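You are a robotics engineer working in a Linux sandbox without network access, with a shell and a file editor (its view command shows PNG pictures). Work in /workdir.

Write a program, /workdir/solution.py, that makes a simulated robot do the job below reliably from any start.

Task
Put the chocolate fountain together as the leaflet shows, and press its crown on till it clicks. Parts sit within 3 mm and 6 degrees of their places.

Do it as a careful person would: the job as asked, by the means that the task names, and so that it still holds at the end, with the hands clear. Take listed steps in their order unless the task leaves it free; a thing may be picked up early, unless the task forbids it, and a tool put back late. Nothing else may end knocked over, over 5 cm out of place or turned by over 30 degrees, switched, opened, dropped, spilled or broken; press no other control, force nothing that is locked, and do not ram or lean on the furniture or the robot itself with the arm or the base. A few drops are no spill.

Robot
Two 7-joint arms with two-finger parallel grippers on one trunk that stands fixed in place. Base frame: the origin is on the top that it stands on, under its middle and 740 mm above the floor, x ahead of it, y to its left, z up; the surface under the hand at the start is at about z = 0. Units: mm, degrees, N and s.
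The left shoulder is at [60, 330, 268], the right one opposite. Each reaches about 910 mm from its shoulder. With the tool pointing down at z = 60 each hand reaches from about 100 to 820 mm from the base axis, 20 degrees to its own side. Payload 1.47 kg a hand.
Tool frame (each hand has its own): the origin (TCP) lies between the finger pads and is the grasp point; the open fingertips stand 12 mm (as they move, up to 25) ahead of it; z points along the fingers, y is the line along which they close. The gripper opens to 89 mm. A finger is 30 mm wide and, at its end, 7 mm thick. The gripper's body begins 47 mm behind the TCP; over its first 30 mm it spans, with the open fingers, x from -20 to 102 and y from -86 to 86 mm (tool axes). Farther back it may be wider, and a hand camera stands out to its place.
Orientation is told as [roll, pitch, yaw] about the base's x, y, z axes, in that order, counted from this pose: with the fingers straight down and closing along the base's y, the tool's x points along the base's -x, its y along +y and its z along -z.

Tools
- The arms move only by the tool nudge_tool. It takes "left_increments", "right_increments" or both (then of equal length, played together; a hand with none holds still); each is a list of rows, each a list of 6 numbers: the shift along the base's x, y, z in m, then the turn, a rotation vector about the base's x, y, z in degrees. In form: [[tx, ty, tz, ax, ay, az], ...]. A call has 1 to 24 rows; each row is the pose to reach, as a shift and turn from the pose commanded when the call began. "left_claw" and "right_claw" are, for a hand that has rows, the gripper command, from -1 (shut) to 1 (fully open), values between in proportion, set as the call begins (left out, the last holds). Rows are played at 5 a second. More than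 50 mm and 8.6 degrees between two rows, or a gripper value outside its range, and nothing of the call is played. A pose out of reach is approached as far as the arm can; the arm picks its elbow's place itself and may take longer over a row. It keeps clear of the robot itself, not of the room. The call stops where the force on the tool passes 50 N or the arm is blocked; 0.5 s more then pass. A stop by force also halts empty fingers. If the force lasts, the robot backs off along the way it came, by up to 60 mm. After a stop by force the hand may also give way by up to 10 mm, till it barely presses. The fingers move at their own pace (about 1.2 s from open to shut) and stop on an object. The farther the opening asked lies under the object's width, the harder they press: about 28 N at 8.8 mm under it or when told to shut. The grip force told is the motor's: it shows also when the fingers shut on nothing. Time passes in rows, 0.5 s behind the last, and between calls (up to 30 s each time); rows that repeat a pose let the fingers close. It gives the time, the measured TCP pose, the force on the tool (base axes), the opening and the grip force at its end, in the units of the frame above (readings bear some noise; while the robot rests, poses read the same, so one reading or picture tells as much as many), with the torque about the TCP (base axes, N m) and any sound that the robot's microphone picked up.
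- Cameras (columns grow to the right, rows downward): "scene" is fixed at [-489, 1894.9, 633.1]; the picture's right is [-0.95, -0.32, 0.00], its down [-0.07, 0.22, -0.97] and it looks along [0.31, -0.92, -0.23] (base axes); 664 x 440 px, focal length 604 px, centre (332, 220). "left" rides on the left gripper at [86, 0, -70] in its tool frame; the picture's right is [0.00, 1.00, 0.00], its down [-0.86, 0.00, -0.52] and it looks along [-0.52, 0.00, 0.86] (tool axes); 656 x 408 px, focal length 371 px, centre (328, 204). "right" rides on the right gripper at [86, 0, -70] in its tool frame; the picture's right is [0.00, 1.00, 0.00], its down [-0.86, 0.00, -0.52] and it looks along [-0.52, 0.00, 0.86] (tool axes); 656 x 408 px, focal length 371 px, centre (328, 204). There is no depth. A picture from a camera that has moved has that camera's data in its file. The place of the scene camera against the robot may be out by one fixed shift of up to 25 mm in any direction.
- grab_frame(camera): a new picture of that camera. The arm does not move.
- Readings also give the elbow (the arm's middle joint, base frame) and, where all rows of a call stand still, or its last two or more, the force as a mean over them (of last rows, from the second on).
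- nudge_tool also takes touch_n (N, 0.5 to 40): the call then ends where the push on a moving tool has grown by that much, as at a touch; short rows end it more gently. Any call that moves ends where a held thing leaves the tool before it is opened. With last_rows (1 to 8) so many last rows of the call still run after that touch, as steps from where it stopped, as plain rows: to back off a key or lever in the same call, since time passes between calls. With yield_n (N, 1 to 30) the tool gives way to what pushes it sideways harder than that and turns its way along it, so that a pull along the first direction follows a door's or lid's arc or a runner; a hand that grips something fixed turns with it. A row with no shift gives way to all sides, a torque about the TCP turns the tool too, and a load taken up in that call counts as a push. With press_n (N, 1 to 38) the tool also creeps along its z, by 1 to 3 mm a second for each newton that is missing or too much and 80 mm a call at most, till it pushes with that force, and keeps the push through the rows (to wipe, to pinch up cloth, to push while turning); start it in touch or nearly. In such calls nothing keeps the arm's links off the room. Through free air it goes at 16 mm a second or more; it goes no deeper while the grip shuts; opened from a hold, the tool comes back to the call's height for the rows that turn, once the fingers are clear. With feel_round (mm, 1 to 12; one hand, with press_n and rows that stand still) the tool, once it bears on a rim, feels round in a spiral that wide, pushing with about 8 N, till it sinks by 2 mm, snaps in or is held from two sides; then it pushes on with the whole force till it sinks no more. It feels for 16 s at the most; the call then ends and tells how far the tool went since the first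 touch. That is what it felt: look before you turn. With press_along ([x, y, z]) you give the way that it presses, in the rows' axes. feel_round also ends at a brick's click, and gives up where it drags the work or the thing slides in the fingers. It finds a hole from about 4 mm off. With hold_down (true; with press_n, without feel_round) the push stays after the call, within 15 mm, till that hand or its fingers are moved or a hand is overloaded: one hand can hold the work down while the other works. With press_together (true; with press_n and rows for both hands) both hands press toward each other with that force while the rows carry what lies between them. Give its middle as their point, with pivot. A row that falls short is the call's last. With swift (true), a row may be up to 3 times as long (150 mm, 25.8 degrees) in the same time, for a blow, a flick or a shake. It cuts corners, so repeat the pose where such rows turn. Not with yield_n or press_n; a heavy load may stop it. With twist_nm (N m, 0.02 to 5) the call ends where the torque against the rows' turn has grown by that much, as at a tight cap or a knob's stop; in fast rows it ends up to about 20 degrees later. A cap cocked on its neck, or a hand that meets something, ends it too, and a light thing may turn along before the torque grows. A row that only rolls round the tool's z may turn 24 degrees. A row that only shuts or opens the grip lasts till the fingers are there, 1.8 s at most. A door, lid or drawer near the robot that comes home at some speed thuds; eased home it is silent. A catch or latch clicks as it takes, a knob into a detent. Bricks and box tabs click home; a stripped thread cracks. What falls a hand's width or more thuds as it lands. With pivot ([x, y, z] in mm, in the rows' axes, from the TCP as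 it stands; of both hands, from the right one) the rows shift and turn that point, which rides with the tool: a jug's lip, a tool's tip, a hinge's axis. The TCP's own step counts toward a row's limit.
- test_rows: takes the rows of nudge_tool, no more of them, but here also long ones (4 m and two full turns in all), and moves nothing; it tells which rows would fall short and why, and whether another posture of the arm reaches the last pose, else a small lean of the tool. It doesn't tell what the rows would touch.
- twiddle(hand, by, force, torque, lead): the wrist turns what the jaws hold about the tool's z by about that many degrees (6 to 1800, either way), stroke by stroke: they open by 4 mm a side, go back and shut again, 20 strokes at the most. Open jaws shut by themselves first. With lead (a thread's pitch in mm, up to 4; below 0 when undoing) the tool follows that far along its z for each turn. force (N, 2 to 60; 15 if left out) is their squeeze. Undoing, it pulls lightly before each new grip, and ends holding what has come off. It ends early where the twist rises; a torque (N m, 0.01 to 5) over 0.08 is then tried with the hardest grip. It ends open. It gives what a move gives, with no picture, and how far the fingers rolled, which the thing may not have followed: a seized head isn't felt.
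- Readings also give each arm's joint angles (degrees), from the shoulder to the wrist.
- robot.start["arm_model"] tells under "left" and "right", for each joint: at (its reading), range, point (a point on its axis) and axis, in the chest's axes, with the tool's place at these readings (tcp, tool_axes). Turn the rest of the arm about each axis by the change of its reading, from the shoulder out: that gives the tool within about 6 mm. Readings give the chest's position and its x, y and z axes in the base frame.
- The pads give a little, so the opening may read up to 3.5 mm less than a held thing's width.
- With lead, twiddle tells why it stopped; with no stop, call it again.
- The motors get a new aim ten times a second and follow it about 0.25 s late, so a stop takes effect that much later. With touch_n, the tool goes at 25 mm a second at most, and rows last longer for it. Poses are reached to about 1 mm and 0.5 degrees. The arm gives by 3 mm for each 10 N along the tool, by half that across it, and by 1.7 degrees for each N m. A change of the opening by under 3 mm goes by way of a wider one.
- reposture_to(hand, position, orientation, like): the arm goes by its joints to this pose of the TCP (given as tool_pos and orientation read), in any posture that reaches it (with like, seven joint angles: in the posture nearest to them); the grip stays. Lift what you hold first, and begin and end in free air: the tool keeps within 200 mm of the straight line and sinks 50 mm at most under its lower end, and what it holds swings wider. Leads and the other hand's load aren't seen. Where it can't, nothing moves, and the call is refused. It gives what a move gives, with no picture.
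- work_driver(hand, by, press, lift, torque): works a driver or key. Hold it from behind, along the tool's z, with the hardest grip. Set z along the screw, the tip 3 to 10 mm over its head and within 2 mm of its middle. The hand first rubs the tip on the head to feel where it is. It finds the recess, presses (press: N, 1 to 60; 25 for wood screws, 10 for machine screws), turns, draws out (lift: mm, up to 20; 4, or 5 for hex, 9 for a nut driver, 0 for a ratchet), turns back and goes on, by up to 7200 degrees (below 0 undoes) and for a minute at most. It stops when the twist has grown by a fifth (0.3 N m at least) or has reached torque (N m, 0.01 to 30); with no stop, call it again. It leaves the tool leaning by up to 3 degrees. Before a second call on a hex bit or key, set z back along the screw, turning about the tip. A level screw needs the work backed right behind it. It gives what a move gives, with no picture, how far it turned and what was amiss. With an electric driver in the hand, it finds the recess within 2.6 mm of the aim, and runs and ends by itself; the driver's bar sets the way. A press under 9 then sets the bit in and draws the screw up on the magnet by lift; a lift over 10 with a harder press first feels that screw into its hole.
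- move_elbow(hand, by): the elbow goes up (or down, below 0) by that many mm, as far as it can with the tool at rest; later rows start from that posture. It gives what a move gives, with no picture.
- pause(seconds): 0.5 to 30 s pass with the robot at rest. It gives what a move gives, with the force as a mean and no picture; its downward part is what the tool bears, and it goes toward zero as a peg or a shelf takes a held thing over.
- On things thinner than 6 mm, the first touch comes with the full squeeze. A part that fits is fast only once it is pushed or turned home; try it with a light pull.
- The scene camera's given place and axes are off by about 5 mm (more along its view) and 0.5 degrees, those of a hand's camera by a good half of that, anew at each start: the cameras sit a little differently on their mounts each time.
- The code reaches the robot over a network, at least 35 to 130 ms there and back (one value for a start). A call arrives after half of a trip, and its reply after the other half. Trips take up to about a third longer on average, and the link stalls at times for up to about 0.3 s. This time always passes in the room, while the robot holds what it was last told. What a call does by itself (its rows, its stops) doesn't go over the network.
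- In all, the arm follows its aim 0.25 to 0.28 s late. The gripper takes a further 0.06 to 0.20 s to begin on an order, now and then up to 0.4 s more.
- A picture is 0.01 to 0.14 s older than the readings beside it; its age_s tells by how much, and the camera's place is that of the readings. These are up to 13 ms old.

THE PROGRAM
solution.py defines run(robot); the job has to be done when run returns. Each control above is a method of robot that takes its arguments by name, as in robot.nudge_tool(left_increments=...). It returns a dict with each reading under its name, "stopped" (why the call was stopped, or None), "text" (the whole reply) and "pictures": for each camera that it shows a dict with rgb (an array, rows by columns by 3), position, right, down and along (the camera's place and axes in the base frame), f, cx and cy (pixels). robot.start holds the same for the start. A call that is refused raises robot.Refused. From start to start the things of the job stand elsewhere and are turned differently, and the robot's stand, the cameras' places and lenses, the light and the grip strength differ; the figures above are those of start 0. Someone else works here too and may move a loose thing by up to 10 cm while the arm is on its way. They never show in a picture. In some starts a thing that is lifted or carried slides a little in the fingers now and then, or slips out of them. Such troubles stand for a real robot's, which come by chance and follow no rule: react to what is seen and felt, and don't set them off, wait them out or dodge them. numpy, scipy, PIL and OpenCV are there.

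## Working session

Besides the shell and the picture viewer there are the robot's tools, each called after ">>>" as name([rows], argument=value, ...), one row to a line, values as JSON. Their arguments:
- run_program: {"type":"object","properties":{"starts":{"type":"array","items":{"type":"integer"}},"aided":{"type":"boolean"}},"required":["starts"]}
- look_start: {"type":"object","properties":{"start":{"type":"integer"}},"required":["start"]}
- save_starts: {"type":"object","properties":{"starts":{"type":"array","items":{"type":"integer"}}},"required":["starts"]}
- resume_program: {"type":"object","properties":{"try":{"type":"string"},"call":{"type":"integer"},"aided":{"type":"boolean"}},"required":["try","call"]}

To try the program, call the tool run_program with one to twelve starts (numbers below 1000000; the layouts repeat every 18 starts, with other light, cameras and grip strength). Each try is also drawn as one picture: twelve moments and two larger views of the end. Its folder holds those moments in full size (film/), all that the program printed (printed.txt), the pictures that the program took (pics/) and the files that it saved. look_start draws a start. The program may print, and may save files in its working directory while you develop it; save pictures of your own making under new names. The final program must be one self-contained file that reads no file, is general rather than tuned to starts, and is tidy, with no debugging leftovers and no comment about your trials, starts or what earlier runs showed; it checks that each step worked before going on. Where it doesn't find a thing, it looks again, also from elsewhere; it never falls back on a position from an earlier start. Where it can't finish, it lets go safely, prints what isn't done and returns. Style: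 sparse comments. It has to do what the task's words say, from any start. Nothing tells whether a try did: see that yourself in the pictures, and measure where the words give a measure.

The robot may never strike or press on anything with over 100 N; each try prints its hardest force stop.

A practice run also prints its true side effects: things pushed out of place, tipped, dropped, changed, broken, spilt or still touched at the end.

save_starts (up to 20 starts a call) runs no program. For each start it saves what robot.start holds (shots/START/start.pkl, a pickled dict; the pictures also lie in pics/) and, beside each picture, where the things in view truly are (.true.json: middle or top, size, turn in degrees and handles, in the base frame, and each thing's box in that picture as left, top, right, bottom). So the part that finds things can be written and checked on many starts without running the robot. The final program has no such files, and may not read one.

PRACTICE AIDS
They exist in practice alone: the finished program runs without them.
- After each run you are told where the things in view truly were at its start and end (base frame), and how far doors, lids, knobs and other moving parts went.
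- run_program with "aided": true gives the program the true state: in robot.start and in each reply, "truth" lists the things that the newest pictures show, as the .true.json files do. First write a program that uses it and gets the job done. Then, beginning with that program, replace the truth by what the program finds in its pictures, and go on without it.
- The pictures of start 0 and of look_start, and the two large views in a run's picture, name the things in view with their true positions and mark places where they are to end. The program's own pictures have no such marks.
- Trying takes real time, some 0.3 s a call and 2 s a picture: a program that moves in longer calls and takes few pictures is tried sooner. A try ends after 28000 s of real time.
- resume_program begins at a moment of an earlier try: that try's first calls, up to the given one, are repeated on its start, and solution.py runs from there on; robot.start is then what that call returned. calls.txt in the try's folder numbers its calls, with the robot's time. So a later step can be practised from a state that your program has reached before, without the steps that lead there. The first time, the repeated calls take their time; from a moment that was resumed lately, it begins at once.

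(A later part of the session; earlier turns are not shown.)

```bash
cd /workdir; awk '/add\(basin\)/{p=1} /add\(auger\)/{p=0} p' runs/023_start115/log.txt | cut -c1-190 | head -70; grep mount runs/023_start115/log.txt
```

```text
[63] add(basin)
  [63] inspect()
    rep r [178.7, -184.2, 265.1] [0.0, 31.0, -15.0] F [0.1, 0.0, -0.8] gap 88.8 [36, -42, -9, 147, 16, 97, -136]    
    [66] watch(right,base)
      ~watch #11 base[147.6, -172.6, 0.0]t0.0 share 0.72 n 257 err [ 2.6 -2.6  0. ] tilt 0 yaw 58.0
      ~watch #12 base[147.7, -172.5, 0.0]t0.0 share 0.70 n 256 err [ 2.7 -2.5  0. ] tilt 0 yaw 58.0
    rep r [174.1, -146.1, 246.1] [0.1, 31.2, 44.9] F [-0.3, 0.1, 0.0] gap 88.8 [122, -47, -55, 135, -17, 103, -138]    
    [70] watch(right,base)
      ~watch #13 base[147.3, -169.0, 0.0]t0.0 share 0.71 n 264 err [2.3 1.  0. ] tilt 0 yaw 58.0
      ~watch #14 base[147.3, -168.4, 0.0]t0.0 share 0.70 n 272 err [2.3 1.6 0. ] tilt 0 yaw 58.0
    ~inspect #14 base[147.6, -172.0, 0.0]t0.0 share 0.55 n 520 err [ 2.6 -2.   0. ] tilt 0 yaw 58.0
  [72] take(basin)
    [72] reach_for(basin)
      rep l [358.3, 94.2, 111.1] [0.0, 0.0, 89.9] F [-0.5, -0.3, 0.5] gap 88.8 [41, -6, -3, 145, 0, 41, -52]    
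      nud l [358.6, 94.2, 111.1] [0.0, 0.0, 89.9] F [0.1, -0.7, -0.5] gap 52.2     
    [77] watch(left,basin)
      ~watch #15 basin[355.7, 92.0, 4.2]t0.7 share 0.78 n 275 err [-0.3  0.2 -0.3] tilt 0 yaw 87.0
      ~watch #16 basin[355.6, 92.0, 4.0]t0.6 share 0.78 n 275 err [-0.3  0.2 -0.5] tilt 0 yaw 87.0
    nud l [356.1, 91.6, 73.5] [0.0, 0.0, 89.9] F [-0.6, 0.6, -0.3] gap 52.2     
    [80] watch(left,basin)
      ~watch #17 basin[355.7, 92.1, 4.1]t0.3 share 0.78 n 347 err [-0.4  0.  -0.4] tilt 0 yaw 87.0
      ~watch #18 basin[355.7, 92.1, 4.2]t0.4 share 0.78 n 346 err [-0.4  0.1 -0.3] tilt 0 yaw 87.0
    ~take #18 basin[355.7, 92.2, 4.2]t0.4 share 0.76 n 619 err [-0.4  0.1 -0.3] tilt 0 yaw 87.0
    nud l [355.0, 92.2, 34.1] [0.0, 0.0, 89.9] F [0.2, 0.7, 0.5] gap 52.2     
    ~take #19 basin[355.5, 91.7, 4.0]t0.1 share 0.69 n 219 err [-0.5 -0.2 -0.5] tilt 0 yaw 87.0
    nud l [355.1, 92.1, 34.3] [0.0, 0.0, 89.9] F [-0.4, -0.2, 0.0] gap 26.9     
    ~load #20 basin[355.1, 91.9, 4.2]t0.5 share 0.76 n 221 err [-0.  -0.2 -0.3] tilt 0 yaw 87.0
    nud l [355.5, 92.9, 114.3] [0.0, 0.0, 89.9] F [0.1, 0.8, -2.5] gap 26.9  foot [355.5  92.7  84.2]   
  [90] bring(left)
    [90] park(right,.,.)
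      rep r [103.1, -146.8, 304.9] [0.0, 30.9, 44.9] F [0.0, -0.3, -0.3] gap 88.8 [120, -47, -40, 134, -5, 107, -130]    
      rep r [-85.8, -234.5, 247.3] [0.0, -25.0, 15.0] F [0.6, -0.2, 0.6] gap 88.8 [143, -46, 17, 150, -4, 94, -42]    
    rep l [382.7, 65.4, 110.3] [-4.3, 2.0, 81.2] F [-0.2, 0.5, -1.7] gap 26.9 [41, -2, -1, 142, -1, 35, -58] foot [384.7  63.8  80.4]   
    rep l [149.4, -171.3, 200.4] [0.2, 0.1, 15.0] F [0.0, 0.2, -2.1] gap 26.9 [50, 10, 31, 110, -6, 61, -81] foot [ 149.1 -171.2  170.3]   
  [98] insert(left)
    [98] aim(left)
      ~load #21 basin[149.1, -171.3, 170.4]t0.2 share 0.78 n 219 err [ 0.  -0.3  0.9] tilt 0 yaw 13.0
      ~look_on #22 base[152.3, -169.7, 0.0]t0.0 share 0.72 n 183 err [7.3 0.3 0. ] tilt 0 yaw 58.0
    nud l [146.0, -172.6, 111.1] [0.1, 0.6, 15.0] F [0.7, 0.4, -2.9] gap 26.9  foot [ 145.4 -172.7   81.1]   
    nud l [148.5, -172.6, 107.5] [0.3, 0.1, 15.0] F [-0.5, 0.2, -1.7] gap 26.9  foot [ 148.1 -172.5   77.5]   
    nud l [148.3, -172.6, 104.3] [0.3, 0.1, 15.0] F [-0.1, -0.1, -2.0] gap 26.9  foot [ 147.9 -172.5   74.3]  stopped in row 3 (left hand): TOUCH 
    nud l [148.3, -172.5, 107.0] [0.3, 0.1, 15.0] F [0.0, -0.6, -1.4] gap 26.9  foot [ 147.9 -172.4   77. ]   
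    nud l [148.9, -171.8, 107.4] [0.3, 0.1, 15.0] F [-0.4, -0.7, -1.2] gap 26.9  foot [ 148.5 -171.7   77.4]   
    nud l [149.2, -171.8, 104.2] [0.3, 0.1, 15.0] F [0.6, 1.2, -1.6] gap 26.9  foot [ 148.8 -171.7   74.2]  stopped in row 3 (left hand): TOUCH 
    nud l [149.3, -171.9, 107.6] [0.3, 0.1, 15.0] F [0.0, -0.1, -2.0] gap 26.9  foot [ 148.9 -171.8   77.6]   
    nud l [147.9, -170.2, 107.7] [0.1, 0.6, 15.0] F [0.2, 0.1, -1.5] gap 26.9  foot [ 147.3 -170.3   77.7]   
    nud l [147.4, -171.0, 102.8] [0.1, 0.6, 15.0] F [-0.7, -0.4, -1.0] gap 26.9  foot [ 146.8 -171.1   72.8]  stopped in row 4 (left hand): TOUCH 
    nud l [148.9, -171.0, 105.4] [0.1, 0.6, 15.0] F [0.1, -0.2, -1.4] gap 26.9  foot [ 148.3 -171.1   75.4]   
    nud l [146.4, -171.2, 105.6] [0.3, 0.1, 15.0] F [-0.1, 0.8, -2.1] gap 26.9  foot [ 146.  -171.1   75.6]   
    nud l [146.3, -171.3, 102.4] [0.3, 0.1, 15.0] F [0.0, 0.4, -1.8] gap 26.9  foot [ 145.9 -171.2   72.4]  stopped in row 3 (left hand): TOUCH 
    nud l [146.3, -171.1, 105.1] [0.3, 0.1, 15.0] F [-0.3, 0.3, -2.1] gap 26.9  foot [ 145.9 -171.    75.1]   
    nud l [147.8, -172.3, 105.3] [0.3, 0.1, 15.0] F [0.2, 0.3, -2.0] gap 26.9  foot [ 147.4 -172.2   75.3]   
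    nud l [147.7, -172.6, 104.2] [0.4, 0.1, 15.0] F [-0.6, -0.8, -2.3] gap 26.9  foot [ 147.3 -172.5   74.2]  stopped in row 3 (left hand): TOUCH 
    nud l [147.9, -173.0, 106.8] [0.6, 0.4, 15.0] F [-0.1, -0.2, -2.1] gap 26.9  foot [ 147.4 -172.8   76.8]   
    nud l [147.8, -172.8, 107.1] [0.2, 0.1, 15.0] F [0.5, 0.6, -1.5] gap 26.9  foot [ 147.5 -172.8   77.1]   
    nud l [148.2, -173.4, 104.4] [0.2, 0.1, 15.0] F [0.3, 1.3, -2.0] gap 26.9  foot [ 147.9 -173.4   74.4]  stopped in row 3 (left hand): TOUCH 
    nud l [148.5, -173.2, 190.2] [0.2, 0.1, 15.0] F [0.2, 0.8, -1.6] gap 26.9  foot [ 148.2 -173.2  160.2]   
    [125] aim(left)
      ~load #23 basin[148.1, -173.1, 160.3]t0.5 share 0.76 n 222 err [ 0.2 -0.2 -0.2] tilt 1 yaw 12.0
      ~look_on #24 base[152.2, -169.8, 0.0]t0.0 share 0.70 n 183 err [7.2 0.2 0. ] tilt 0 yaw 58.0
    nud l [147.3, -171.7, 110.5] [-0.2, -0.1, 15.0] F [-0.2, -0.2, -2.0] gap 26.9  foot [ 147.  -171.8   80.6]   
    nud l [147.2, -172.1, 108.1] [-0.2, -0.1, 15.0] F [-0.4, 0.4, -1.7] gap 26.9  foot [ 146.9 -172.2   78.2]   
    nud l [147.5, -171.6, 103.9] [-0.2, -0.1, 15.0] F [-0.4, 0.0, -1.5] gap 26.9  foot [ 147.2 -171.7   74. ]  stopped in row 4 (left hand): TOUCH 
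    nud l [148.2, -171.9, 106.8] [-0.2, -0.1, 15.0] F [0.7, 0.3, -2.2] gap 26.9  foot [ 147.9 -172.    76.9]   
    nud l [148.7, -172.1, 106.5] [0.1, -0.6, 15.0] F [-0.4, 0.0, -2.2] gap 26.9  foot [ 148.6 -172.    76.6]   
    nud l [148.9, -172.4, 104.1] [0.1, -0.6, 15.0] F [0.6, 0.0, -2.2] gap 26.9  foot [ 148.8 -172.3   74.2]  stopped in row 3 (left hand): TOUCH 
    nud l [149.1, -171.8, 106.4] [0.1, -0.5, 15.0] F [-0.8, 0.1, -3.1] gap 26.9  foot [ 149.  -171.7   76.5]   
    nud l [148.6, -171.0, 107.1] [0.0, -0.6, 15.0] F [-0.3, -0.5, -2.3] gap 26.9  foot [ 148.6 -170.9   77.2]   
    nud l [148.1, -170.9, 104.1] [-0.2, -0.1, 15.0] F [1.0, 0.3, -2.5] gap 26.9  foot [ 147.8 -171.    74.2]  stopped in row 4 (left hand): TOUCH 
    nud l [148.3, -171.1, 106.8] [-0.2, -0.1, 15.0] F [-0.7, 0.3, -2.5] gap 26.9  foot [ 148.  -171.2   76.9]   
  mount [[-1.2, 1.46, 2.29, -0.9, -0.36, 0.19], [-2.59, 1.88, -0.16, -0.43, -0.35, -0.12]]
      nud l [144.4, -172.4, 231.6] [-0.2, 1.4, 163.3] F [0.9, -0.3, 0.3] gap 10.2  foot [ 147.2 -172.4   78.4] Tz 0.00 stopped in row 6 (left hand): the torque grew by the amount asked 
```

```bash
cd /workdir; sed -n 140,430p dev/p3a_vis.py; cat dev/p3b_find.py
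```

```text
    if radius < 30:
        ends = min(radius / 2, height / 3)
        return beads(part.at(ends), part.at(height - ends), radius + 2)
    centres = np.vstack([circle(radius - 17, 17, int(radius / 6)), UP * 20])
    return np.c_[part.point(centres), np.full(len(centres), 21)]


def drums(part):
    """Upright cylinders (x, y, r, top) that hold the part."""
    x, y, z = part.place
    if part.tilt > 8:
        return [(x, y, r, z + r) for x, y, z, r in cover(part)]
    if part.name == "base":
        return [(x, y, 72, z + 56), (x, y, 10, z + 90)]
    return [(x, y, part.shape.radius, z + part.shape.height)]


# ------------------------------------------------------------------ seeing

CAMERA = Pose((86, 0, -70), turn(1, -31.1) @ turn(2, 90))
# The share of a part's edges that shows by chance, and the share at which it counts as seen.
CHANCE, SURE = 0.22, 0.36
MOUNT_SPREAD = np.array([2.5, 2.5, 4.0, 0.4, 0.4, 0.4])
# Straight edges of a fully open finger, in the tool frame.
FINGER_EDGES = np.array([[(10, 44.4, 10.42), (-11, 44.4, 10.42)], [(-14.06, 44.4, 6), (-14.06, 44.4, -8)],
                         [(14, 48, 11.84), (14, 50.4, 11.84)], [(15, 52.18, 7), (15, 52.18, -5)],
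                         [(15, 53.23, -10), (15, 53.23, -18)]])


def sample(image, uv):
    flat = uv.reshape(-1, 2).astype("f4")
    grid = np.resize(flat, (len(flat) // 1024 + 1, 1024, 2))
    out = cv2.remap(image, grid, None, cv2.INTER_LINEAR)
    return out.reshape(-1, *image.shape[2:])[:len(flat)].reshape(uv.shape[:-1] + image.shape[2:])


def edge_field(tone, faint, grain=None):
    """Edge directions as doubled angles, and the picture's grain. The field is about one long on
    a clear edge, and half that on one that is faint times as strong as the grain."""
    gx, gy = (cv2.Sobel(tone, cv2.CV_32F, *d, scale=1 / 8) for d in ((1, 0), (0, 1)))
    xx, yy, xy = (cv2.transform(g, np.full((1, 3), 1 / 3)) for g in (gx * gx, gy * gy, gx * gy))
    grain = grain or max(float(np.sqrt(np.median(xx + yy))), 0.004)
    return np.dstack([xx - yy, 2 * xy]) / (xx + yy + (faint * grain) ** 2)[..., None], grain


class Shot:
    """A picture. The mount is that camera's correction: a shift and a turn in its own axes."""

    def __init__(self, picture, tool, mount, robot_balls):
        self.rgb = np.asarray(picture["rgb"])
        self.tool, self.nominal = tool, tool @ CAMERA
        self.focal, self.centre = picture["f"], np.array([picture["cx"], picture["cy"]]) - 0.5
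        self.mount, self.robot_balls = mount, robot_balls
        self.tone = cv2.GaussianBlur(np.log(self.rgb.astype("f4") + 25), None, 0.7)
        self.field, self.grain = edge_field(self.tone, 1.4)

    def camera(self):
        return self.nominal.point(self.mount[:3]), self.nominal.axes @ from_vector(self.mount[3:])

    def project(self, points):
        eye, axes = self.camera()
        p = (points - eye) @ axes
        return self.centre + self.focal * p[..., :2] / np.maximum(p[..., 2:], 1e-3)

    def shows(self, points):
        """Which points lie in the picture and are not behind the robot."""
        eye = self.camera()[0]
        uv = self.project(points)
        seen = ((uv > 3) & (uv < np.array(self.rgb.shape[1::-1]) - 4)).all(-1)
        offset, radius = self.robot_balls[:, :3] - eye, self.robot_balls[:, 3]
        room = (offset ** 2).sum(1) - radius ** 2
        near = (room > 0) & (offset @ self.nominal.axes[:, 2] > 20)
        ray = points[seen] - eye
        along = unit(ray) @ offset[near].T
        seen[seen] = ~((along > np.sqrt(room[near]))
                       & (along < np.linalg.norm(ray, axis=1)[:, None] + radius[near])).any(1)
        return seen

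    def open_view(self, known):
        """A mask of the pixels that look down on the bench, past the robot and the known parts."""
        rows, cols = self.rgb.shape[:2]
        eye, axes = self.camera()
        uv = np.mgrid[:rows:4, :cols:4][::-1].reshape(2, -1).T + 1.5
        rays = np.c_[(uv - self.centre) / self.focal, np.ones(len(uv))] @ axes.T
        seen = self.shows(eye + rays * eye[2] / np.maximum(-rays[:, 2:], 0.3)) & (rays[:, 2] < -0.3)
        mask = cv2.resize(seen.reshape(-1, (cols + 3) // 4).astype("f4"), (cols, rows))
        for part in known:
            skin = part.point(np.vstack([circle(r + 3, z, 24) for r, z in part.shape.section]))
            if ((skin - eye) @ axes[:, 2] > 10).all():
                cv2.fillConvexPoly(mask, cv2.convexHull(self.project(skin).astype("i4")), 0)
        return mask

    def scale(self, point):
        """Millimetres per pixel at a point."""
        return np.linalg.norm(point - self.nominal.place) / self.focal

    def outline(self, part, others=(), pixels=4.0):
        """The part's visible edge points in its own frame, and their normals in the picture."""
        eye = self.camera()[0]
        points, tangents = part.shape.edges(part.local(eye), pixels * self.scale(part.middle))
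        world = part.point(points)
        seen = self.shows(world)
        for other in others:
            near = seen & (np.linalg.norm(np.cross(unit(world - eye), other.middle - eye), axis=1)
                           < np.hypot(other.shape.radius, other.shape.height / 2))
            if other.name != part.name and near.any():
                seen[near] = ~other.shape.hides(other.local(world[near]), other.local(eye))
        return points[seen], self.normals(part, points[seen], tangents[seen])

    def fingers(self):
        """The outline of the open fingers, in the tool frame."""
        ends = np.concatenate([FINGER_EDGES, FINGER_EDGES * [1, -1, 1]])
        points = np.linspace(ends[:, 0], ends[:, 1], 12).reshape(-1, 3)
        return points, self.normals(self.tool, points, np.tile(unit(ends[:, 1] - ends[:, 0]), (12, 1)))

    def normals(self, pose, points, tangents):
        along = self.project(pose.point(points + 0.2 * tangents)) - self.project(pose.point(points))
        return unit(along)[:, ::-1] * [-1, 1]

    def agreement(self, uv, normals):
        """How well edges at these pixels run as the normals say, from -1 to 1."""
        doubled = np.stack([normals[:, 0] ** 2 - normals[:, 1] ** 2, 2 * normals.prod(1)], -1)
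        return (sample(self.field, uv) * doubled).sum(-1)

    def trace(self, uv, normals, reach):
        """Offsets along the normals to the nearest good edges, and the edges' weights."""
        offsets = np.arange(-reach - 1, reach + 1.01, 0.5)
        line = uv[:, None] + offsets[:, None] * normals[:, None]
        along = normals[:, None, ::-1] * [-1, 1]
        tone = sum(sample(self.tone, line + k * along) for k in (-1.5, 0, 1.5)) / 3
        step = np.sqrt(((tone[:, 2:] - tone[:, :-2]) ** 2).mean(2))
        peak = (step[:, 1:-1] >= step[:, 2:]) & (step[:, 1:-1] >= step[:, :-2])
        merit = peak * np.sqrt(step[:, 1:-1]) * np.exp(-(offsets[2:-2] / reach) ** 2)
        best, rows = merit.argmax(1), np.arange(len(uv))
        a, b, c = (step[rows, best + k] for k in range(3))
        offset = offsets[best + 2] + 0.25 * (a - c) / np.minimum(a - 2 * b + c, -1e-9)
        fitting = np.maximum(self.agreement(uv + offset[:, None] * normals, normals), 0)
        return offset, (merit.max(1) > 0) * fitting


def grid(*spans):
    """All twists (shift, turn) on a grid; a span is a direction, a reach and a step."""
    twists = np.zeros((1, 6))
    for direction, reach, step in spans:
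        line = np.arange(-int(reach / step), int(reach / step) + 1)[:, None] * step * direction
        twists = (twists[:, None] + line).reshape(-1, 6)
    return twists


def shifts(reach, step, height=0.0):
    x, y, z = np.eye(6)[:3]
    return grid((x, reach, step), (y, reach, step), (z, height, 1.0))


def search(shots, trials, others, twists, count=1, pivot=0.0):
    """The few trial poses, each moved by a twist, whose edges agree best with the pictures."""
    spins = from_vector(twists[:, 3:]).transpose(0, 2, 1)
    found = []
    for trial in trials:
        total = np.zeros(len(twists))
        for shot in shots:
            points, normals = shot.outline(trial, others, 6.0)
            lever = trial.point(points) - trial.at(pivot)
            for i in range(0, len(twists) if len(points) else 0, 2000):
                world = lever @ spins[i:i + 2000] + (trial.at(pivot) + twists[i:i + 2000, None, :3])
                total[i:i + 2000] += shot.agreement(shot.project(world), normals).sum(1)
        for _ in range(count):
            twist = twists[total.argmax()]
            found.append((total.max(), trial.moved(twist[:3], twist[3:], pivot)))
            total[np.linalg.norm((twists - twist) * [1, 1, 0.4, 1, 1, 1], axis=1) < 1.9] = -np.inf
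    return [pose for _, pose in sorted(found, key=lambda f: -f[0])[:count]]


class Tracing:
    """The edges of one part as found in one picture."""

    def __init__(self, shot, part, outline, reach):
        self.shot = shot
        self.points, self.normals = outline
        uv = shot.project(part.point(self.points))
        offset, self.weights = (shot.trace(uv, self.normals, reach) if len(uv)
                                else (np.zeros(0), np.zeros(0)))
        self.found = (uv * self.normals).sum(1) + offset

    def misses(self, part):
        return (self.shot.project(part.point(self.points)) * self.normals).sum(1) - self.found

    def support(self, part):
        return (self.weights * np.exp(-(self.misses(part) / 1.2) ** 2)).sum()


def solve(misses, weights, x, width):
    """Robust least squares for a nearly linear problem whose unknowns are of size one."""
    miss = misses(x)
    slope = np.stack([(misses(x + 0.02 * e) - miss) / 0.02 for e in np.eye(len(x))], 1)
    step = np.zeros(len(x))
    for k in np.geomspace(3, 1, 10):
        # Neighbouring edge points err alike, so each counts as if it were two pixels unsure.
        w = weights / (1 + ((miss + slope @ step) / (k * width)) ** 2) / 4
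        step = -np.linalg.solve(slope.T @ (slope * w[:, None]) + np.eye(len(x)),
                                slope.T @ (w * miss) + x)
    return x + step


def freedom(part, across=10.0, up=0.0, tilt=0.0):
    """The twists by which a part's pose is unsure."""
    rows = np.vstack([np.diag([across, across, up, 0, 0, 0]), np.c_[np.zeros((3, 3)), part.axes.T]
                      * [[tilt], [tilt], [20.0 if part.shape.flight else 0.0]]])
    return rows[rows.any(1)]


def fit(shots, part, others, twists, reaches=(3.0, 2.0, 1.5)):
    """Fits a part to pictures. Returns it, the share of its edges found, and their count."""
    def shifted(x):
        return part.moved(*np.split(x @ twists, 2), part.shape.height / 2)

    def misses(x):
        trial = shifted(x)
        return np.concatenate([t.misses(trial) for t in tracings])

    x = np.zeros(len(twists))
    for reach in reaches:
        trial = shifted(x)
        tracings = [Tracing(shot, trial, shot.outline(trial, others), reach) for shot in shots]
        count = sum(len(t.points) for t in tracings)
        if count < 12:
            return part, 0.0, count
        x = solve(misses, np.concatenate([t.weights for t in tracings]), x, reach / 3)
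    return shifted(x), sum(t.support(shifted(x)) for t in tracings) / count, count


def evidence(result):
    """How many more of a fit's edge points were found than chance would give."""
    return (result[1] - CHANCE) * result[2]


def best_fit(shots, guesses, others, **unsure):
    return max((fit(shots, guess, others, freedom(guess, **unsure)) for guess in guesses), key=evidence)


def calibrate(shots, parts, reaches):
    """Fits the cameras' mounts, in place, to the open fingers and to parts in the pictures."""
    mounts = list({id(shot.mount): shot.mount for shot in shots}.values())
    twists = [freedom(part, up=0.3 if part.name == "base" else 2.0) for part in parts]
    cuts = np.cumsum([6] * len(mounts) + [len(t) for t in twists])

    def apply(x):
        pieces = np.split(x, cuts[:-1])
        for mount, piece in zip(mounts, pieces):
            mount[:] = piece * MOUNT_SPREAD
        return [part.moved(*np.split(piece @ t, 2))
                for part, t, piece in zip(parts, twists, pieces[len(mounts):])]

    def misses(x):
        poses = apply(x) + [shot.tool for shot in shots]
        return np.concatenate([tracing.misses(poses[i]) for i, tracing in tracings])

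    x = np.r_[np.ravel(mounts / MOUNT_SPREAD), np.zeros(cuts[-1] - 6 * len(mounts))]
    for reach in reaches:
        placed = apply(x)
        tracings = [(i, Tracing(shot, part, shot.outline(part, placed), reach))
                    for i, part in enumerate(placed) for shot in shots]
        tracings += [(len(parts) + i, Tracing(shot, shot.tool, shot.fingers(), reach))
                     for i, shot in enumerate(shots)]
        weights = [t.weights * (1 if i < len(parts) else 4) for i, t in tracings]
        x = solve(misses, np.concatenate(weights), x, reach / 3)
    return apply(x)


def find_mount(shots):
    """Fits one camera's mount, in place, to the open fingers alone, trying several first guesses."""
    mount, moves, merit = shots[0].mount, shifts(9, 0.5, 14)[:, :3], 0.0
    mount[:] = 0
    for shot in shots:
        points, normals = shot.fingers()
        uv = shot.project(shot.tool.point(points[::2]) - (moves @ shot.nominal.axes.T)[:, None])
        merit = merit + shot.agreement(uv, normals[::2]).mean(1) / len(shots)
    merit -= 0.01 * ((moves / MOUNT_SPREAD[:3]) ** 2).sum(1)
    fits = []
    for _ in range(10):
        guess = moves[merit.argmax()]
        merit[np.linalg.norm((moves - guess) * [1, 1, 0.5], axis=1) < 1.3] = -np.inf
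        mount[:] = np.r_[guess, 0, 0, 0]
        calibrate(shots, [], (5, 3, 2))
        fits.append((sum(Tracing(shot, shot.tool, shot.fingers(), 2).support(shot.tool)
                         for shot in shots), mount.copy()))
    mount[:] = max(fits, key=lambda f: f[0])[1]


# The bench as a map: its corner, its cell and its size in cells along x and y.
MAP_CORNER, MAP_CELL, MAP_SIZE = np.array([-60.0, -690.0]), 1.5, (420, 920)


def plan_view(shot, mask, height):
    """The picture's edge field on the map at a height, and the mask on the same map."""
    eye, axes = shot.camera()
    lens = np.array([[shot.focal, 0, shot.centre[0]], [0, shot.focal, shot.centre[1]], [0, 0, 1]])
    warp = lens @ axes.T @ np.c_[np.eye(3, 2) * MAP_CELL, np.r_[MAP_CORNER, height] - eye]
    flags = cv2.INTER_LINEAR | cv2.WARP_INVERSE_MAP
    tone = cv2.warpPerspective(shot.tone, warp, MAP_SIZE, flags=flags, borderMode=cv2.BORDER_REPLICATE)
    seen = cv2.warpPerspective(mask, warp, MAP_SIZE, flags=flags)
    return np.dstack([edge_field(tone, 2.5, shot.grain)[0] * seen[..., None], seen])


def likely_places(shots, part, known, taken, count):
    """The places, outside the taken circles (x, y, r), where the pictures show most of an
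    upright part's rims, and how much of them."""
    shape, masks = part.shape, [shot.open_view(known) for shot in shots]
    rims = list(shape.rims) + [(shape.flight[0], z) for z in range(30, 125, 13) if shape.flight]
    total, whole = np.zeros((3,) + MAP_SIZE[::-1], "f4"), 0.0
    for r, z in rims:
        view = sum(plan_view(shot, mask, z + part.place[2]) for shot, mask in zip(shots, masks))
        span = np.arange(-int(r / MAP_CELL) - 3, int(r / MAP_CELL) + 4) * MAP_CELL
        offset = span + 1j * span[:, None]
        ring = np.exp(-((np.abs(offset) - r) / 1.8) ** 2) / np.sqrt(r)
        doubled = ring * np.exp(2j * np.angle(offset))
        whole += ring.sum()
        for k, kernel in enumerate((doubled.real, doubled.imag, ring)):
            total[k] += cv2.filter2D(view[..., k], -1, kernel, borderType=cv2.BORDER_CONSTANT)
    merit = (total[0] + total[1]) / (total[2] + 0.5 * whole)
    rows, cols = np.nonzero((merit == cv2.dilate(merit, np.ones((11, 11)))) & (merit > 0.05))
    places, merit = MAP_CORNER + MAP_CELL * np.c_[cols, rows], merit[rows, cols]
    for x, y, r in taken:
        free = np.linalg.norm(places - (x, y), axis=1) > 0.8 * (r + shape.radius)
        places, merit = places[free], merit[free]
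    return [(Pose((*places[i], part.place[2]), None, part.name), merit[i])
            for i in np.argsort(-merit)[:count]]


def fallen_places(shot, name, known, count):
    """The poses in which the picture shows most of a part that has fallen over."""
    x, y, _, _, _, spin = np.eye(6)
    coarse, blur = copy.copy(shot), 1.3 * shot.focal / shot.nominal.place[2]
    coarse.field = cv2.GaussianBlur(shot.field * shot.open_view(known)[..., None], None, blur)
    tiles = np.mgrid[20:520:60, -640:660:60, :1].reshape(3, -1).T.astype(float)
    tiles = tiles[shot.shows(tiles) & (np.linalg.norm(tiles - shot.nominal.place, axis=1) < 560)]
    twists = grid((x, 32, 2.0), (y, 32, 2.0), (spin, 6, 6))
    found = []
    for tile, tilt in itertools.product(tiles, FALLEN.get(name, ())):
        trials = [laid(name, tile, heading, tilt) for heading in range(0, 360, 18 if tilt < 180 else 360)]
        part = search([coarse], trials, (), twists, 1, SHAPES[name].height / 2)[0]
        points, normals = shot.outline(part, known)
        if len(points) > 30:
            merit = coarse.agreement(shot.project(part.point(points)), normals).sum()
            found.append((merit / (len(points) + 40), part))
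    twists = grid((x, 3, 1.0), (y, 3, 1.0), (spin, 4.5, 1.5))
    return [search([shot], phases(part), known, twists, 1, part.shape.height / 2)[0]
            for _, part in sorted(found, key=lambda f: -f[0])[:count]]
```

```bash
cd /workdir; cat dev/p1_kin.py dev/p2_plan.py; cat dev/fk.sh dev/sub.py; awk 'length>100' dev/p[0-9]*.py | wc -l
```

```text
"""Assembles the chocolate fountain: basin, auger, column, three tiers, crown."""
import collections
import contextlib
import copy
import itertools
import re

import cv2
import numpy as np
from scipy.spatial.transform import Rotation

HANDS = ("left", "right")
UP = np.array([0.0, 0.0, 1.0])
TOOL_DOWN = np.diag([-1.0, 1.0, -1.0])


class Trouble(Exception):
    """A step went wrong and may be tried again."""


class NoWay(Trouble):
    """An arm cannot get to where it is wanted."""


class Hopeless(Exception):
    """The job cannot be finished."""


# ---------------------------------------------------------------- geometry

def turn(axis, angle):
    """Rotation matrices about the x, y or z axis (0, 1, 2); the angle is in degrees."""
    a = np.radians(np.asarray(angle, float))
    i, j = (axis + 1) % 3, (axis + 2) % 3
    m = np.zeros(a.shape + (3, 3))
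    m[..., axis, axis] = 1
    m[..., i, i] = m[..., j, j] = np.cos(a)
    m[..., j, i] = np.sin(a)
    m[..., i, j] = -np.sin(a)
    return m


def from_vector(degrees):
    return Rotation.from_rotvec(degrees, degrees=True).as_matrix()


def to_vector(matrix):
    return Rotation.from_matrix(matrix).as_rotvec(degrees=True)


def attitude(yaw, lean=0.0):
    """Tool axes; a positive lean tips the hand toward its camera's side."""
    return turn(2, yaw) @ TOOL_DOWN @ turn(1, -lean)


def unit(v):
    return v / np.maximum(np.linalg.norm(v, axis=-1, keepdims=True), 1e-9)


def wrap(angle, period=360.0):
    return (angle + period / 2) % period - period / 2


def beads(a, b, radius, spacing=0.9):
    """Spheres (x, y, z, r) that fill the capsule from a to b."""
    n = int(np.ceil(np.linalg.norm(np.subtract(a, b)) / (spacing * radius))) + 1
    return np.c_[np.linspace(a, b, n), np.full(n, radius)]


class Pose:
    """A place and axes. A part's pose bears its name; its place is the middle of its foot."""

    def __init__(self, place, axes=None, name=None):
        self.place = np.array(place, float)
        self.axes = np.eye(3) if axes is None else axes
        self.name = name

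    def __matmul__(self, other):
        return Pose(self.point(other.place), self.axes @ other.axes, other.name)

    def inverse(self):
        return Pose(-self.place @ self.axes, self.axes.T)

    def point(self, local):
        return self.place + local @ self.axes.T

    def local(self, points):
        return (points - self.place) @ self.axes

    def moved(self, shift=0.0, spin=(0, 0, 0), pivot=0.0):
        """Shifted, and turned about the point that lies pivot mm up its axis."""
        rotation, lever = from_vector(spin), self.axes[:, 2] * pivot
        return Pose(self.place + shift + lever - rotation @ lever, rotation @ self.axes, self.name)

    def at(self, height):
        return self.place + self.axes[:, 2] * height

    @property
    def shape(self):
        return SHAPES[self.name]

    @property
    def middle(self):
        return self.at(self.shape.height / 2)

    @property
    def tilt(self):
        return np.degrees(np.arccos(np.clip(self.axes[2, 2], -1, 1)))

    @property
    def bottom(self):
        r, z = self.shape.section.T
        return self.place[2] + (z * self.axes[2, 2] - r * np.hypot(*self.axes[:2, 2])).min()


# -------------------------------------------------------------- kinematics

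# The right arm with all joints at zero, from its shoulder; the left arm is its mirror image.
JOINT_POINTS = np.array([[0, 0, 0], [0, 0, 0], [0, 0, 293], [52.5, 0, 293],
                         [-25, 0, 635.5], [-25, 0, 635.5], [-101, 0, 732.5]])
JOINT_AXES = (2, 1, 2, 1, 2, 1, 2)
TCP_POINT = np.array([-101, 0, 882.4])
TCP_AXES = np.diag([-1.0, -1.0, 1.0])
LINK_CAPSULES = [
    (0, (0, 0, -250), (0, 0, -110), 50), (1, (0, 0, -70), (0, 0, 0), 49),
    (1, (0, 35, 0), (0, 75, 0), 50), (2, (0, 80, 40), (0, 80, 120), 46),
    (2, (0, 40, 120), (0, 0, 120), 49), (2, (0, 0, 160), (0, 0, 200), 49),
    (3, (10, 0, 240), (45, 15, 293), 52), (3, (52, -30, 293), (52, -70, 293), 49),
    (4, (30, -75, 325), (-25, -75, 390), 44), (4, (-25, -35, 390), (-25, 0, 390), 47),
    (4, (-25, 0, 435), (-25, 0, 480), 47), (5, (-25, -25, 520), (-25, -55, 560), 38),
    (5, (-25, -58, 598), (-25, -58, 635), 40), (5, (-25, -15, 635), (-25, 35, 635), 44),
    (6, (-63, 20, 635), (-101, 0, 635), 44), (6, (-101, 0, 675), (-101, 0, 730), 42)]
LINK_BALLS = np.vstack([beads(a, b, r) for _, a, b, r in LINK_CAPSULES])
LINK_OF_BALL = np.concatenate([[k] * len(beads(a, b, r)) for k, a, b, r in LINK_CAPSULES])
# The first balls lie on the first joint's axis and stay where they are.
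TRUNK_BALLS = int((np.cumsum(np.abs(LINK_BALLS[:, :2]).sum(1)) == 0).sum())
MAST = np.vstack([beads((0, 0, 20), (0, 0, 80), 54), beads((-70, 0, 115), (50, 0, 115), 33),
                  beads((0, 0, 135), (-138, 0, 735), 28, 1.2), [[-100, 0, 850, 110]]])


def tip_reach(gap):
    """How far the fingertips stand ahead of the TCP at this opening."""
    return 25.0 - 13.0 * (gap / 89.0) ** 2.5


def hand_balls(gap):
    """Spheres round the gripper and its camera, in the tool frame."""
    tip = tip_reach(gap)
    balls = [beads((0, 0, -120), (0, 0, -112), 42), beads((0, -28, -92), (0, 28, -92), 30),
             beads((0, -30, -68), (0, 30, -68), 21), beads((88, 0, -84), (98, 0, -84), 23),
             beads((65, 0, -100), (45, 0, -108), 12, 2), beads((-42, 0, -90), (-42, 0, -108), 17, 2)]
    for s in (-1, 1):
        y = s * (gap / 2 + 7)
        balls += [beads((x, y, tip - 8), (x, y + 3 * s, tip - 44), 8, 1.5) for x in (-8, 8)]
        balls.append(beads((0, y + 12 * s, tip - 62), (0, s * (gap / 4 + 42), -72), 20))
    return np.vstack(balls)


class Arm:
    def __init__(self, side, start):
        model = start["arm_model"][side]
        self.mirror = np.array([1.0, -1.0 if side == "left" else 1.0, 1.0])
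        self.flip = np.outer(self.mirror, self.mirror)
        self.shoulder = np.add(model["point"][0], start["chest position"])
        self.low, self.high = np.array(model["range"]).T

    def frames(self, q):
        q = np.atleast_2d(q)
        rot, shift = [np.tile(np.eye(3), (len(q), 1, 1))], [np.zeros((len(q), 3))]
        for point, axis, angle in zip(JOINT_POINTS, JOINT_AXES, q.T):
            rot.append(rot[-1] @ turn(axis, angle))
            shift.append(shift[-1] + (rot[-2] - rot[-1]) @ point)
        return np.stack(rot, 1), np.stack(shift, 1)

    def tool(self, q, frames=None):
        rot, shift = frames or self.frames(q)
        place = (rot[:, 7] @ TCP_POINT + shift[:, 7]) * self.mirror + self.shoulder
        return place, rot[:, 7] @ TCP_AXES * self.flip

    def balls(self, q, on_tool):
        """Centres (postures, balls, 3) and radii of the links' spheres, then the tool's."""
        rot, shift = frames = self.frames(q)
        links = np.einsum("nbij,bj->nbi", rot[:, LINK_OF_BALL], LINK_BALLS[:, :3])
        links = (links + shift[:, LINK_OF_BALL]) * self.mirror + self.shoulder
        place, axes = self.tool(q, frames)
        hand = place[:, None] + on_tool[:, :3] @ axes.transpose(0, 2, 1)
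        return np.concatenate([links, hand], 1), np.r_[LINK_BALLS[:, 3], on_tool[:, 3]]

    def postures(self, place, axes, step=8.0):
        """All postures for a tool pose, with the last joint in steps."""
        q7 = np.arange(self.low[6] + 15, self.high[6] - 14, step)
        r6 = (axes * self.flip) @ TCP_AXES @ turn(2, -q7)
        wrist = (place - self.shoulder) * self.mirror - r6 @ (TCP_POINT - JOINT_POINTS[5])
        upper, fore = JOINT_POINTS[3], JOINT_POINTS[5] - JOINT_POINTS[3]
        bend = ((wrist ** 2).sum(1) - upper @ upper - fore @ fore) / (
            2 * np.linalg.norm(upper) * np.linalg.norm(fore))
        q4 = np.degrees(np.arctan2(upper[0], upper[2]) - np.arctan2(fore[0], fore[2])
                        + np.arccos(np.clip(bend, -1, 1)))
        r34 = turn(1, q4)
        w3, w = unit(upper + r34 @ fore), unit(wrist)
        n3 = np.cross([0, 1, 0], w3)
        lean = (w * r6[:, :, 1]).sum(1)
        across = r6[:, :, 1] - lean[:, None] * w
        swing = -(r34[:, :, 2] * w3).sum(1) * lean / (
            (r34[:, :, 2] * n3).sum(1) * np.linalg.norm(across, axis=1) + 1e-9)
        valid = (np.abs(bend) < 0.97) & (np.abs(swing) < 1)
        swing = np.clip(swing, -1, 1)[:, None]
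        found = []
        for side in (1, -1):
            n = swing * unit(across) + side * np.sqrt(1 - swing ** 2) * np.cross(w, unit(across))
            r3 = np.stack([n, np.cross(w, n), w], 2) @ np.stack([n3, np.cross(w3, n3), w3], 1)
            r56 = (r3 @ r34).transpose(0, 2, 1) @ r6
            q5 = np.arctan2(-r56[:, 0, 1], r56[:, 1, 1])
            q6 = np.arctan2(-r56[:, 2, 0], r56[:, 2, 2])
            for s in (1, -1):
                q123 = [np.arctan2(s * r3[:, 1, 2], s * r3[:, 0, 2]),
                        s * np.arccos(np.clip(r3[:, 2, 2], -1, 1)),
                        np.arctan2(s * r3[:, 2, 1], -s * r3[:, 2, 0])]
                found.append(np.c_[np.degrees(q123).T, q4, np.degrees([q5, q6]).T, q7][valid])
        found = np.vstack(found)
        return found[self.slack(found) > 8]

    def slack(self, q):
        return np.minimum(q - self.low, self.high - q).min(-1)

    def follow(self, q, place, axes, steps=4):
        """The postures (postures, steps, 7) passed when the tool goes straight to a pose."""
        q = np.array(np.atleast_2d(q), float)
        here, facing = self.tool(q)
        spin = to_vector(axes @ facing.transpose(0, 2, 1))
        passed = []
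        for k in range(1, steps + 1):
            aim = here + (place - here) * k / steps
            aim_axes = from_vector(spin * k / steps) @ facing
            for _ in range(3):
                rot, shift = frames = self.frames(q)
                p, r = self.tool(q, frames)
                error = np.c_[(aim - p) * self.mirror / 300, self.mirror * self.mirror[1]
                              * np.radians(to_vector(aim_axes @ r.transpose(0, 2, 1)))]
                hinge = np.stack([rot[:, i, :, a] for i, a in enumerate(JOINT_AXES)], 1)
                pivot = np.einsum("nbij,bj->nbi", rot[:, :7], JOINT_POINTS) + shift[:, :7]
                lever = ((p - self.shoulder) * self.mirror)[:, None] - pivot
                jac = np.concatenate([np.cross(hinge, lever) / 300, hinge], 2)
                gram = jac.transpose(0, 2, 1) @ jac + 1e-4 * np.eye(6)
                q += np.degrees(jac @ np.linalg.solve(gram, error[..., None]))[..., 0]
            passed.append(q.copy())
        passed = np.stack(passed, 1)
        passed[np.linalg.norm(self.tool(q)[0] - place, axis=1) > 2] = 999
        return passed


# ---------------------------------------------------------------- planning

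# Room to keep from: the bench, the side wall, the back of the bench, the parts, the rest of
# the robot, and the arm itself.
MARGINS = np.array([4.0, 10.0, 4.0, 8.0, 23.0, 24.0])
COMFORT = np.array([15.0, 40.0, 45.0, 30.0, 55.0, 50.0])
# The side wall and the leaflet's foot are taken to be this near, unless parts stand beyond.
NEAREST_WALL, NEAREST_BACK = -490.0, 460.0


def apart(a, ra, b, rb):
    """Smallest gap between the spheres a (postures, balls, 3) and b (..., balls, 3)."""
    square = ((a ** 2).sum(-1)[..., None] + (b ** 2).sum(-1)[..., None, :]
              - 2 * a @ np.swapaxes(b, -1, -2))
    return (np.sqrt(np.maximum(square, 0)) - ra[:, None] - rb).min((1, 2))


class Space:
    """What one arm has to keep clear of. Drums are upright cylinders: x, y, r, top, and 1 for
    those that the hand itself may come close to. Spots are places where parts have stood."""

    def __init__(self, arm, on_tool, drums, others, spots):
        self.arm, self.on_tool = arm, on_tool
        self.drums = np.array(list(drums) + [[0, 0, 0, -999, 0]], float)
        self.others = np.vstack([others, MAST])
        self.wall = min([NEAREST_WALL] + [y - 75 for _, y in spots])
        self.bays = [(x + 45, y) for x, y in spots if x + 45 > NEAREST_BACK]

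    def gaps(self, q):
        q = np.atleast_2d(q)
        if len(q) > 400:
            return np.vstack([self.gaps(q[i:i + 400]) for i in range(0, len(q), 400)])
        every, radii = self.arm.balls(q, self.on_tool)
        link = np.r_[LINK_OF_BALL, np.full(len(self.on_tool), 7)]
        c, r = every[:, TRUNK_BALLS:], radii[TRUNK_BALLS:]
        x, y, z = np.moveaxis(c, -1, 0)
        back = NEAREST_BACK
        for bay_x, bay_y in self.bays:
            back = np.maximum(back, bay_x - np.maximum(np.abs(y - bay_y) - 110, 0))
        # The leaflet leans back from the line x = back; the window is behind it.
        slope = ((back + 0.45 * z - x) * 0.91, back + 170 - x)
        side = np.hypot(x[..., None] - self.drums[:, 0], y[..., None] - self.drums[:, 1])
        side, above = side - self.drums[:, 2], z[..., None] - self.drums[:, 3]
        drums = np.where((side > 0) & (above > 0), np.hypot(side, above), np.maximum(side, above))
        drums += 999 * np.outer(link[TRUNK_BALLS:] == 7, self.drums[:, 4])

        def own(far, near):
            return apart(every[:, far], radii[far], every[:, near], radii[near])

        itself = np.minimum.reduce([own(link >= 6, link <= 3), own(link >= 4, link <= 1),
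                                    own(link == 7, link == 4)])
        return np.c_[(z - r).min(1), (y - r).min(1) - self.wall, (np.minimum(*slope) - r).min(1),
                     (drums.min(2) - r).min(1),
                     apart(c, r, self.others[:, :3], self.others[:, 3]), itself]

    def cost(self, q):
        """How awkward postures are; infinite where they are not clear."""
        q = np.atleast_2d(q)
        gaps, slack = self.gaps(q), self.arm.slack(q)
        tight = np.maximum(COMFORT - gaps, 0) / (COMFORT - MARGINS)
        elbow = self.arm.balls(q, self.on_tool[:0])[0][:, LINK_OF_BALL == 3, 2].mean(1)
        cost = (tight ** 2).sum(1) * 3 + (np.maximum(35 - slack, 0) / 20) ** 2
        cost += (np.maximum(520 - elbow, 0) / 220) ** 2 + (q[:, 4] / 140) ** 2
        return np.where((gaps >= MARGINS).all(1) & (slack > 8), cost, np.inf)

    def route(self, a, b, rng, most_tilt=180.0):
        """Postures that lead from a to b in clear straight joint moves, or None."""
        ends = self.gaps([a, b])
        axes = self.arm.tool([a, b])[1]
        upright = axes[0].T @ UP

        def clear(p, q):
            n = int(np.abs(q - p).max() / 2.5) + 2
            way = np.linspace(p, q, n)
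            place, facing = self.arm.tool(way)
            chord = np.linspace(place[0], place[-1], n)
            if (np.linalg.norm(place - chord, axis=1).max() > 160
                    or place[:, 2].min() < min(place[0, 2], place[-1, 2]) - 35
                    or (facing @ upright)[:, 2].min() < np.cos(np.radians(most_tilt)) - 1e-9):
                return False
            # Close to an end, no more room is asked for than there is at that end.
            need = np.minimum.reduce([
                np.tile(MARGINS + 8, (n, 1)),
                ends[0] - 2 + 0.25 * np.maximum(np.abs(way - a).max(1, keepdims=True) - 15, 0),
                ends[1] - 2 + 0.25 * np.maximum(np.abs(way - b).max(1, keepdims=True) - 15, 0)])
            return all((self.gaps(way[s]) >= need[s]).all() for s in (np.s_[2::5], np.s_[:]))

        if clear(a, b):
            return [b]
        vias = []
        for q in (a, b):
            place, facing = self.arm.tool(q)
            for shift in itertools.product((0, -70), (0, -70, 70), (60, 140)):
                vias.append(self.arm.follow(q, place[0] + shift, facing[0], 2)[0, -1])
        vias = np.array(vias)
        for spread, count in ((12, 120), (25, 200), (45, 400)):
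            ends_of = np.vstack([a, vias[:12]]), np.vstack([b, vias[12:]])
            share = rng.random((count, 1))
            more = (ends_of[0][rng.integers(0, 13, count)] * share
                    + ends_of[1][rng.integers(0, 13, count)] * (1 - share))
            vias = np.vstack([vias, more + rng.normal(0, spread, more.shape)])
            good = vias[self.arm.slack(vias) > 6]
            good = good[(self.gaps(good) > MARGINS + 10).all(1)]
            good = good[(self.arm.tool(good)[1] @ upright)[:, 2] >= np.cos(np.radians(most_tilt))]
            good = good[np.argsort(np.linalg.norm(good - a, axis=1)
                                   + np.linalg.norm(good - b, axis=1))][:spread * 3]
            from_a, to_b = [], []
            for via in good:
                first, second = clear(a, via), clear(via, b)
                if first and second:
                    return [via, b]
                from_a += [via] * first
                to_b += [via] * second
            pairs = sorted(itertools.product(from_a, to_b), key=lambda p: np.abs(p[0] - p[1]).max())
            for p, q in pairs[:spread * 2]:
                if clear(p, q):
                    return [p, q, b]
        return None
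#!/bin/bash
cd /workdir; (OMP_NUM_THREADS=1 python dev/fake.py "range(0,18,2)" $1 > /tmp/a.txt 2>&1 & OMP_NUM_THREADS=1 python dev/fake.py "range(1,18,2)" $1 > /tmp/b.txt 2>&1; wait; cat /tmp/a.txt /tmp/b.txt | uniq | cut -c1-260 | head -60)
def sub(p,*pairs):
    s=open(p).read()
    for a,b in pairs:
        assert s.count(a)==1,(p,a,s.count(a))
        s=s.replace(a,b)
    open(p,'w').write(s)
def cut(p,a,b,new):
    s=open(p).read(); i=s.index(a); j=s.index(b,i) if b else len(s)
    open(p,'w').write(s[:i]+new+s[j:])
23
```

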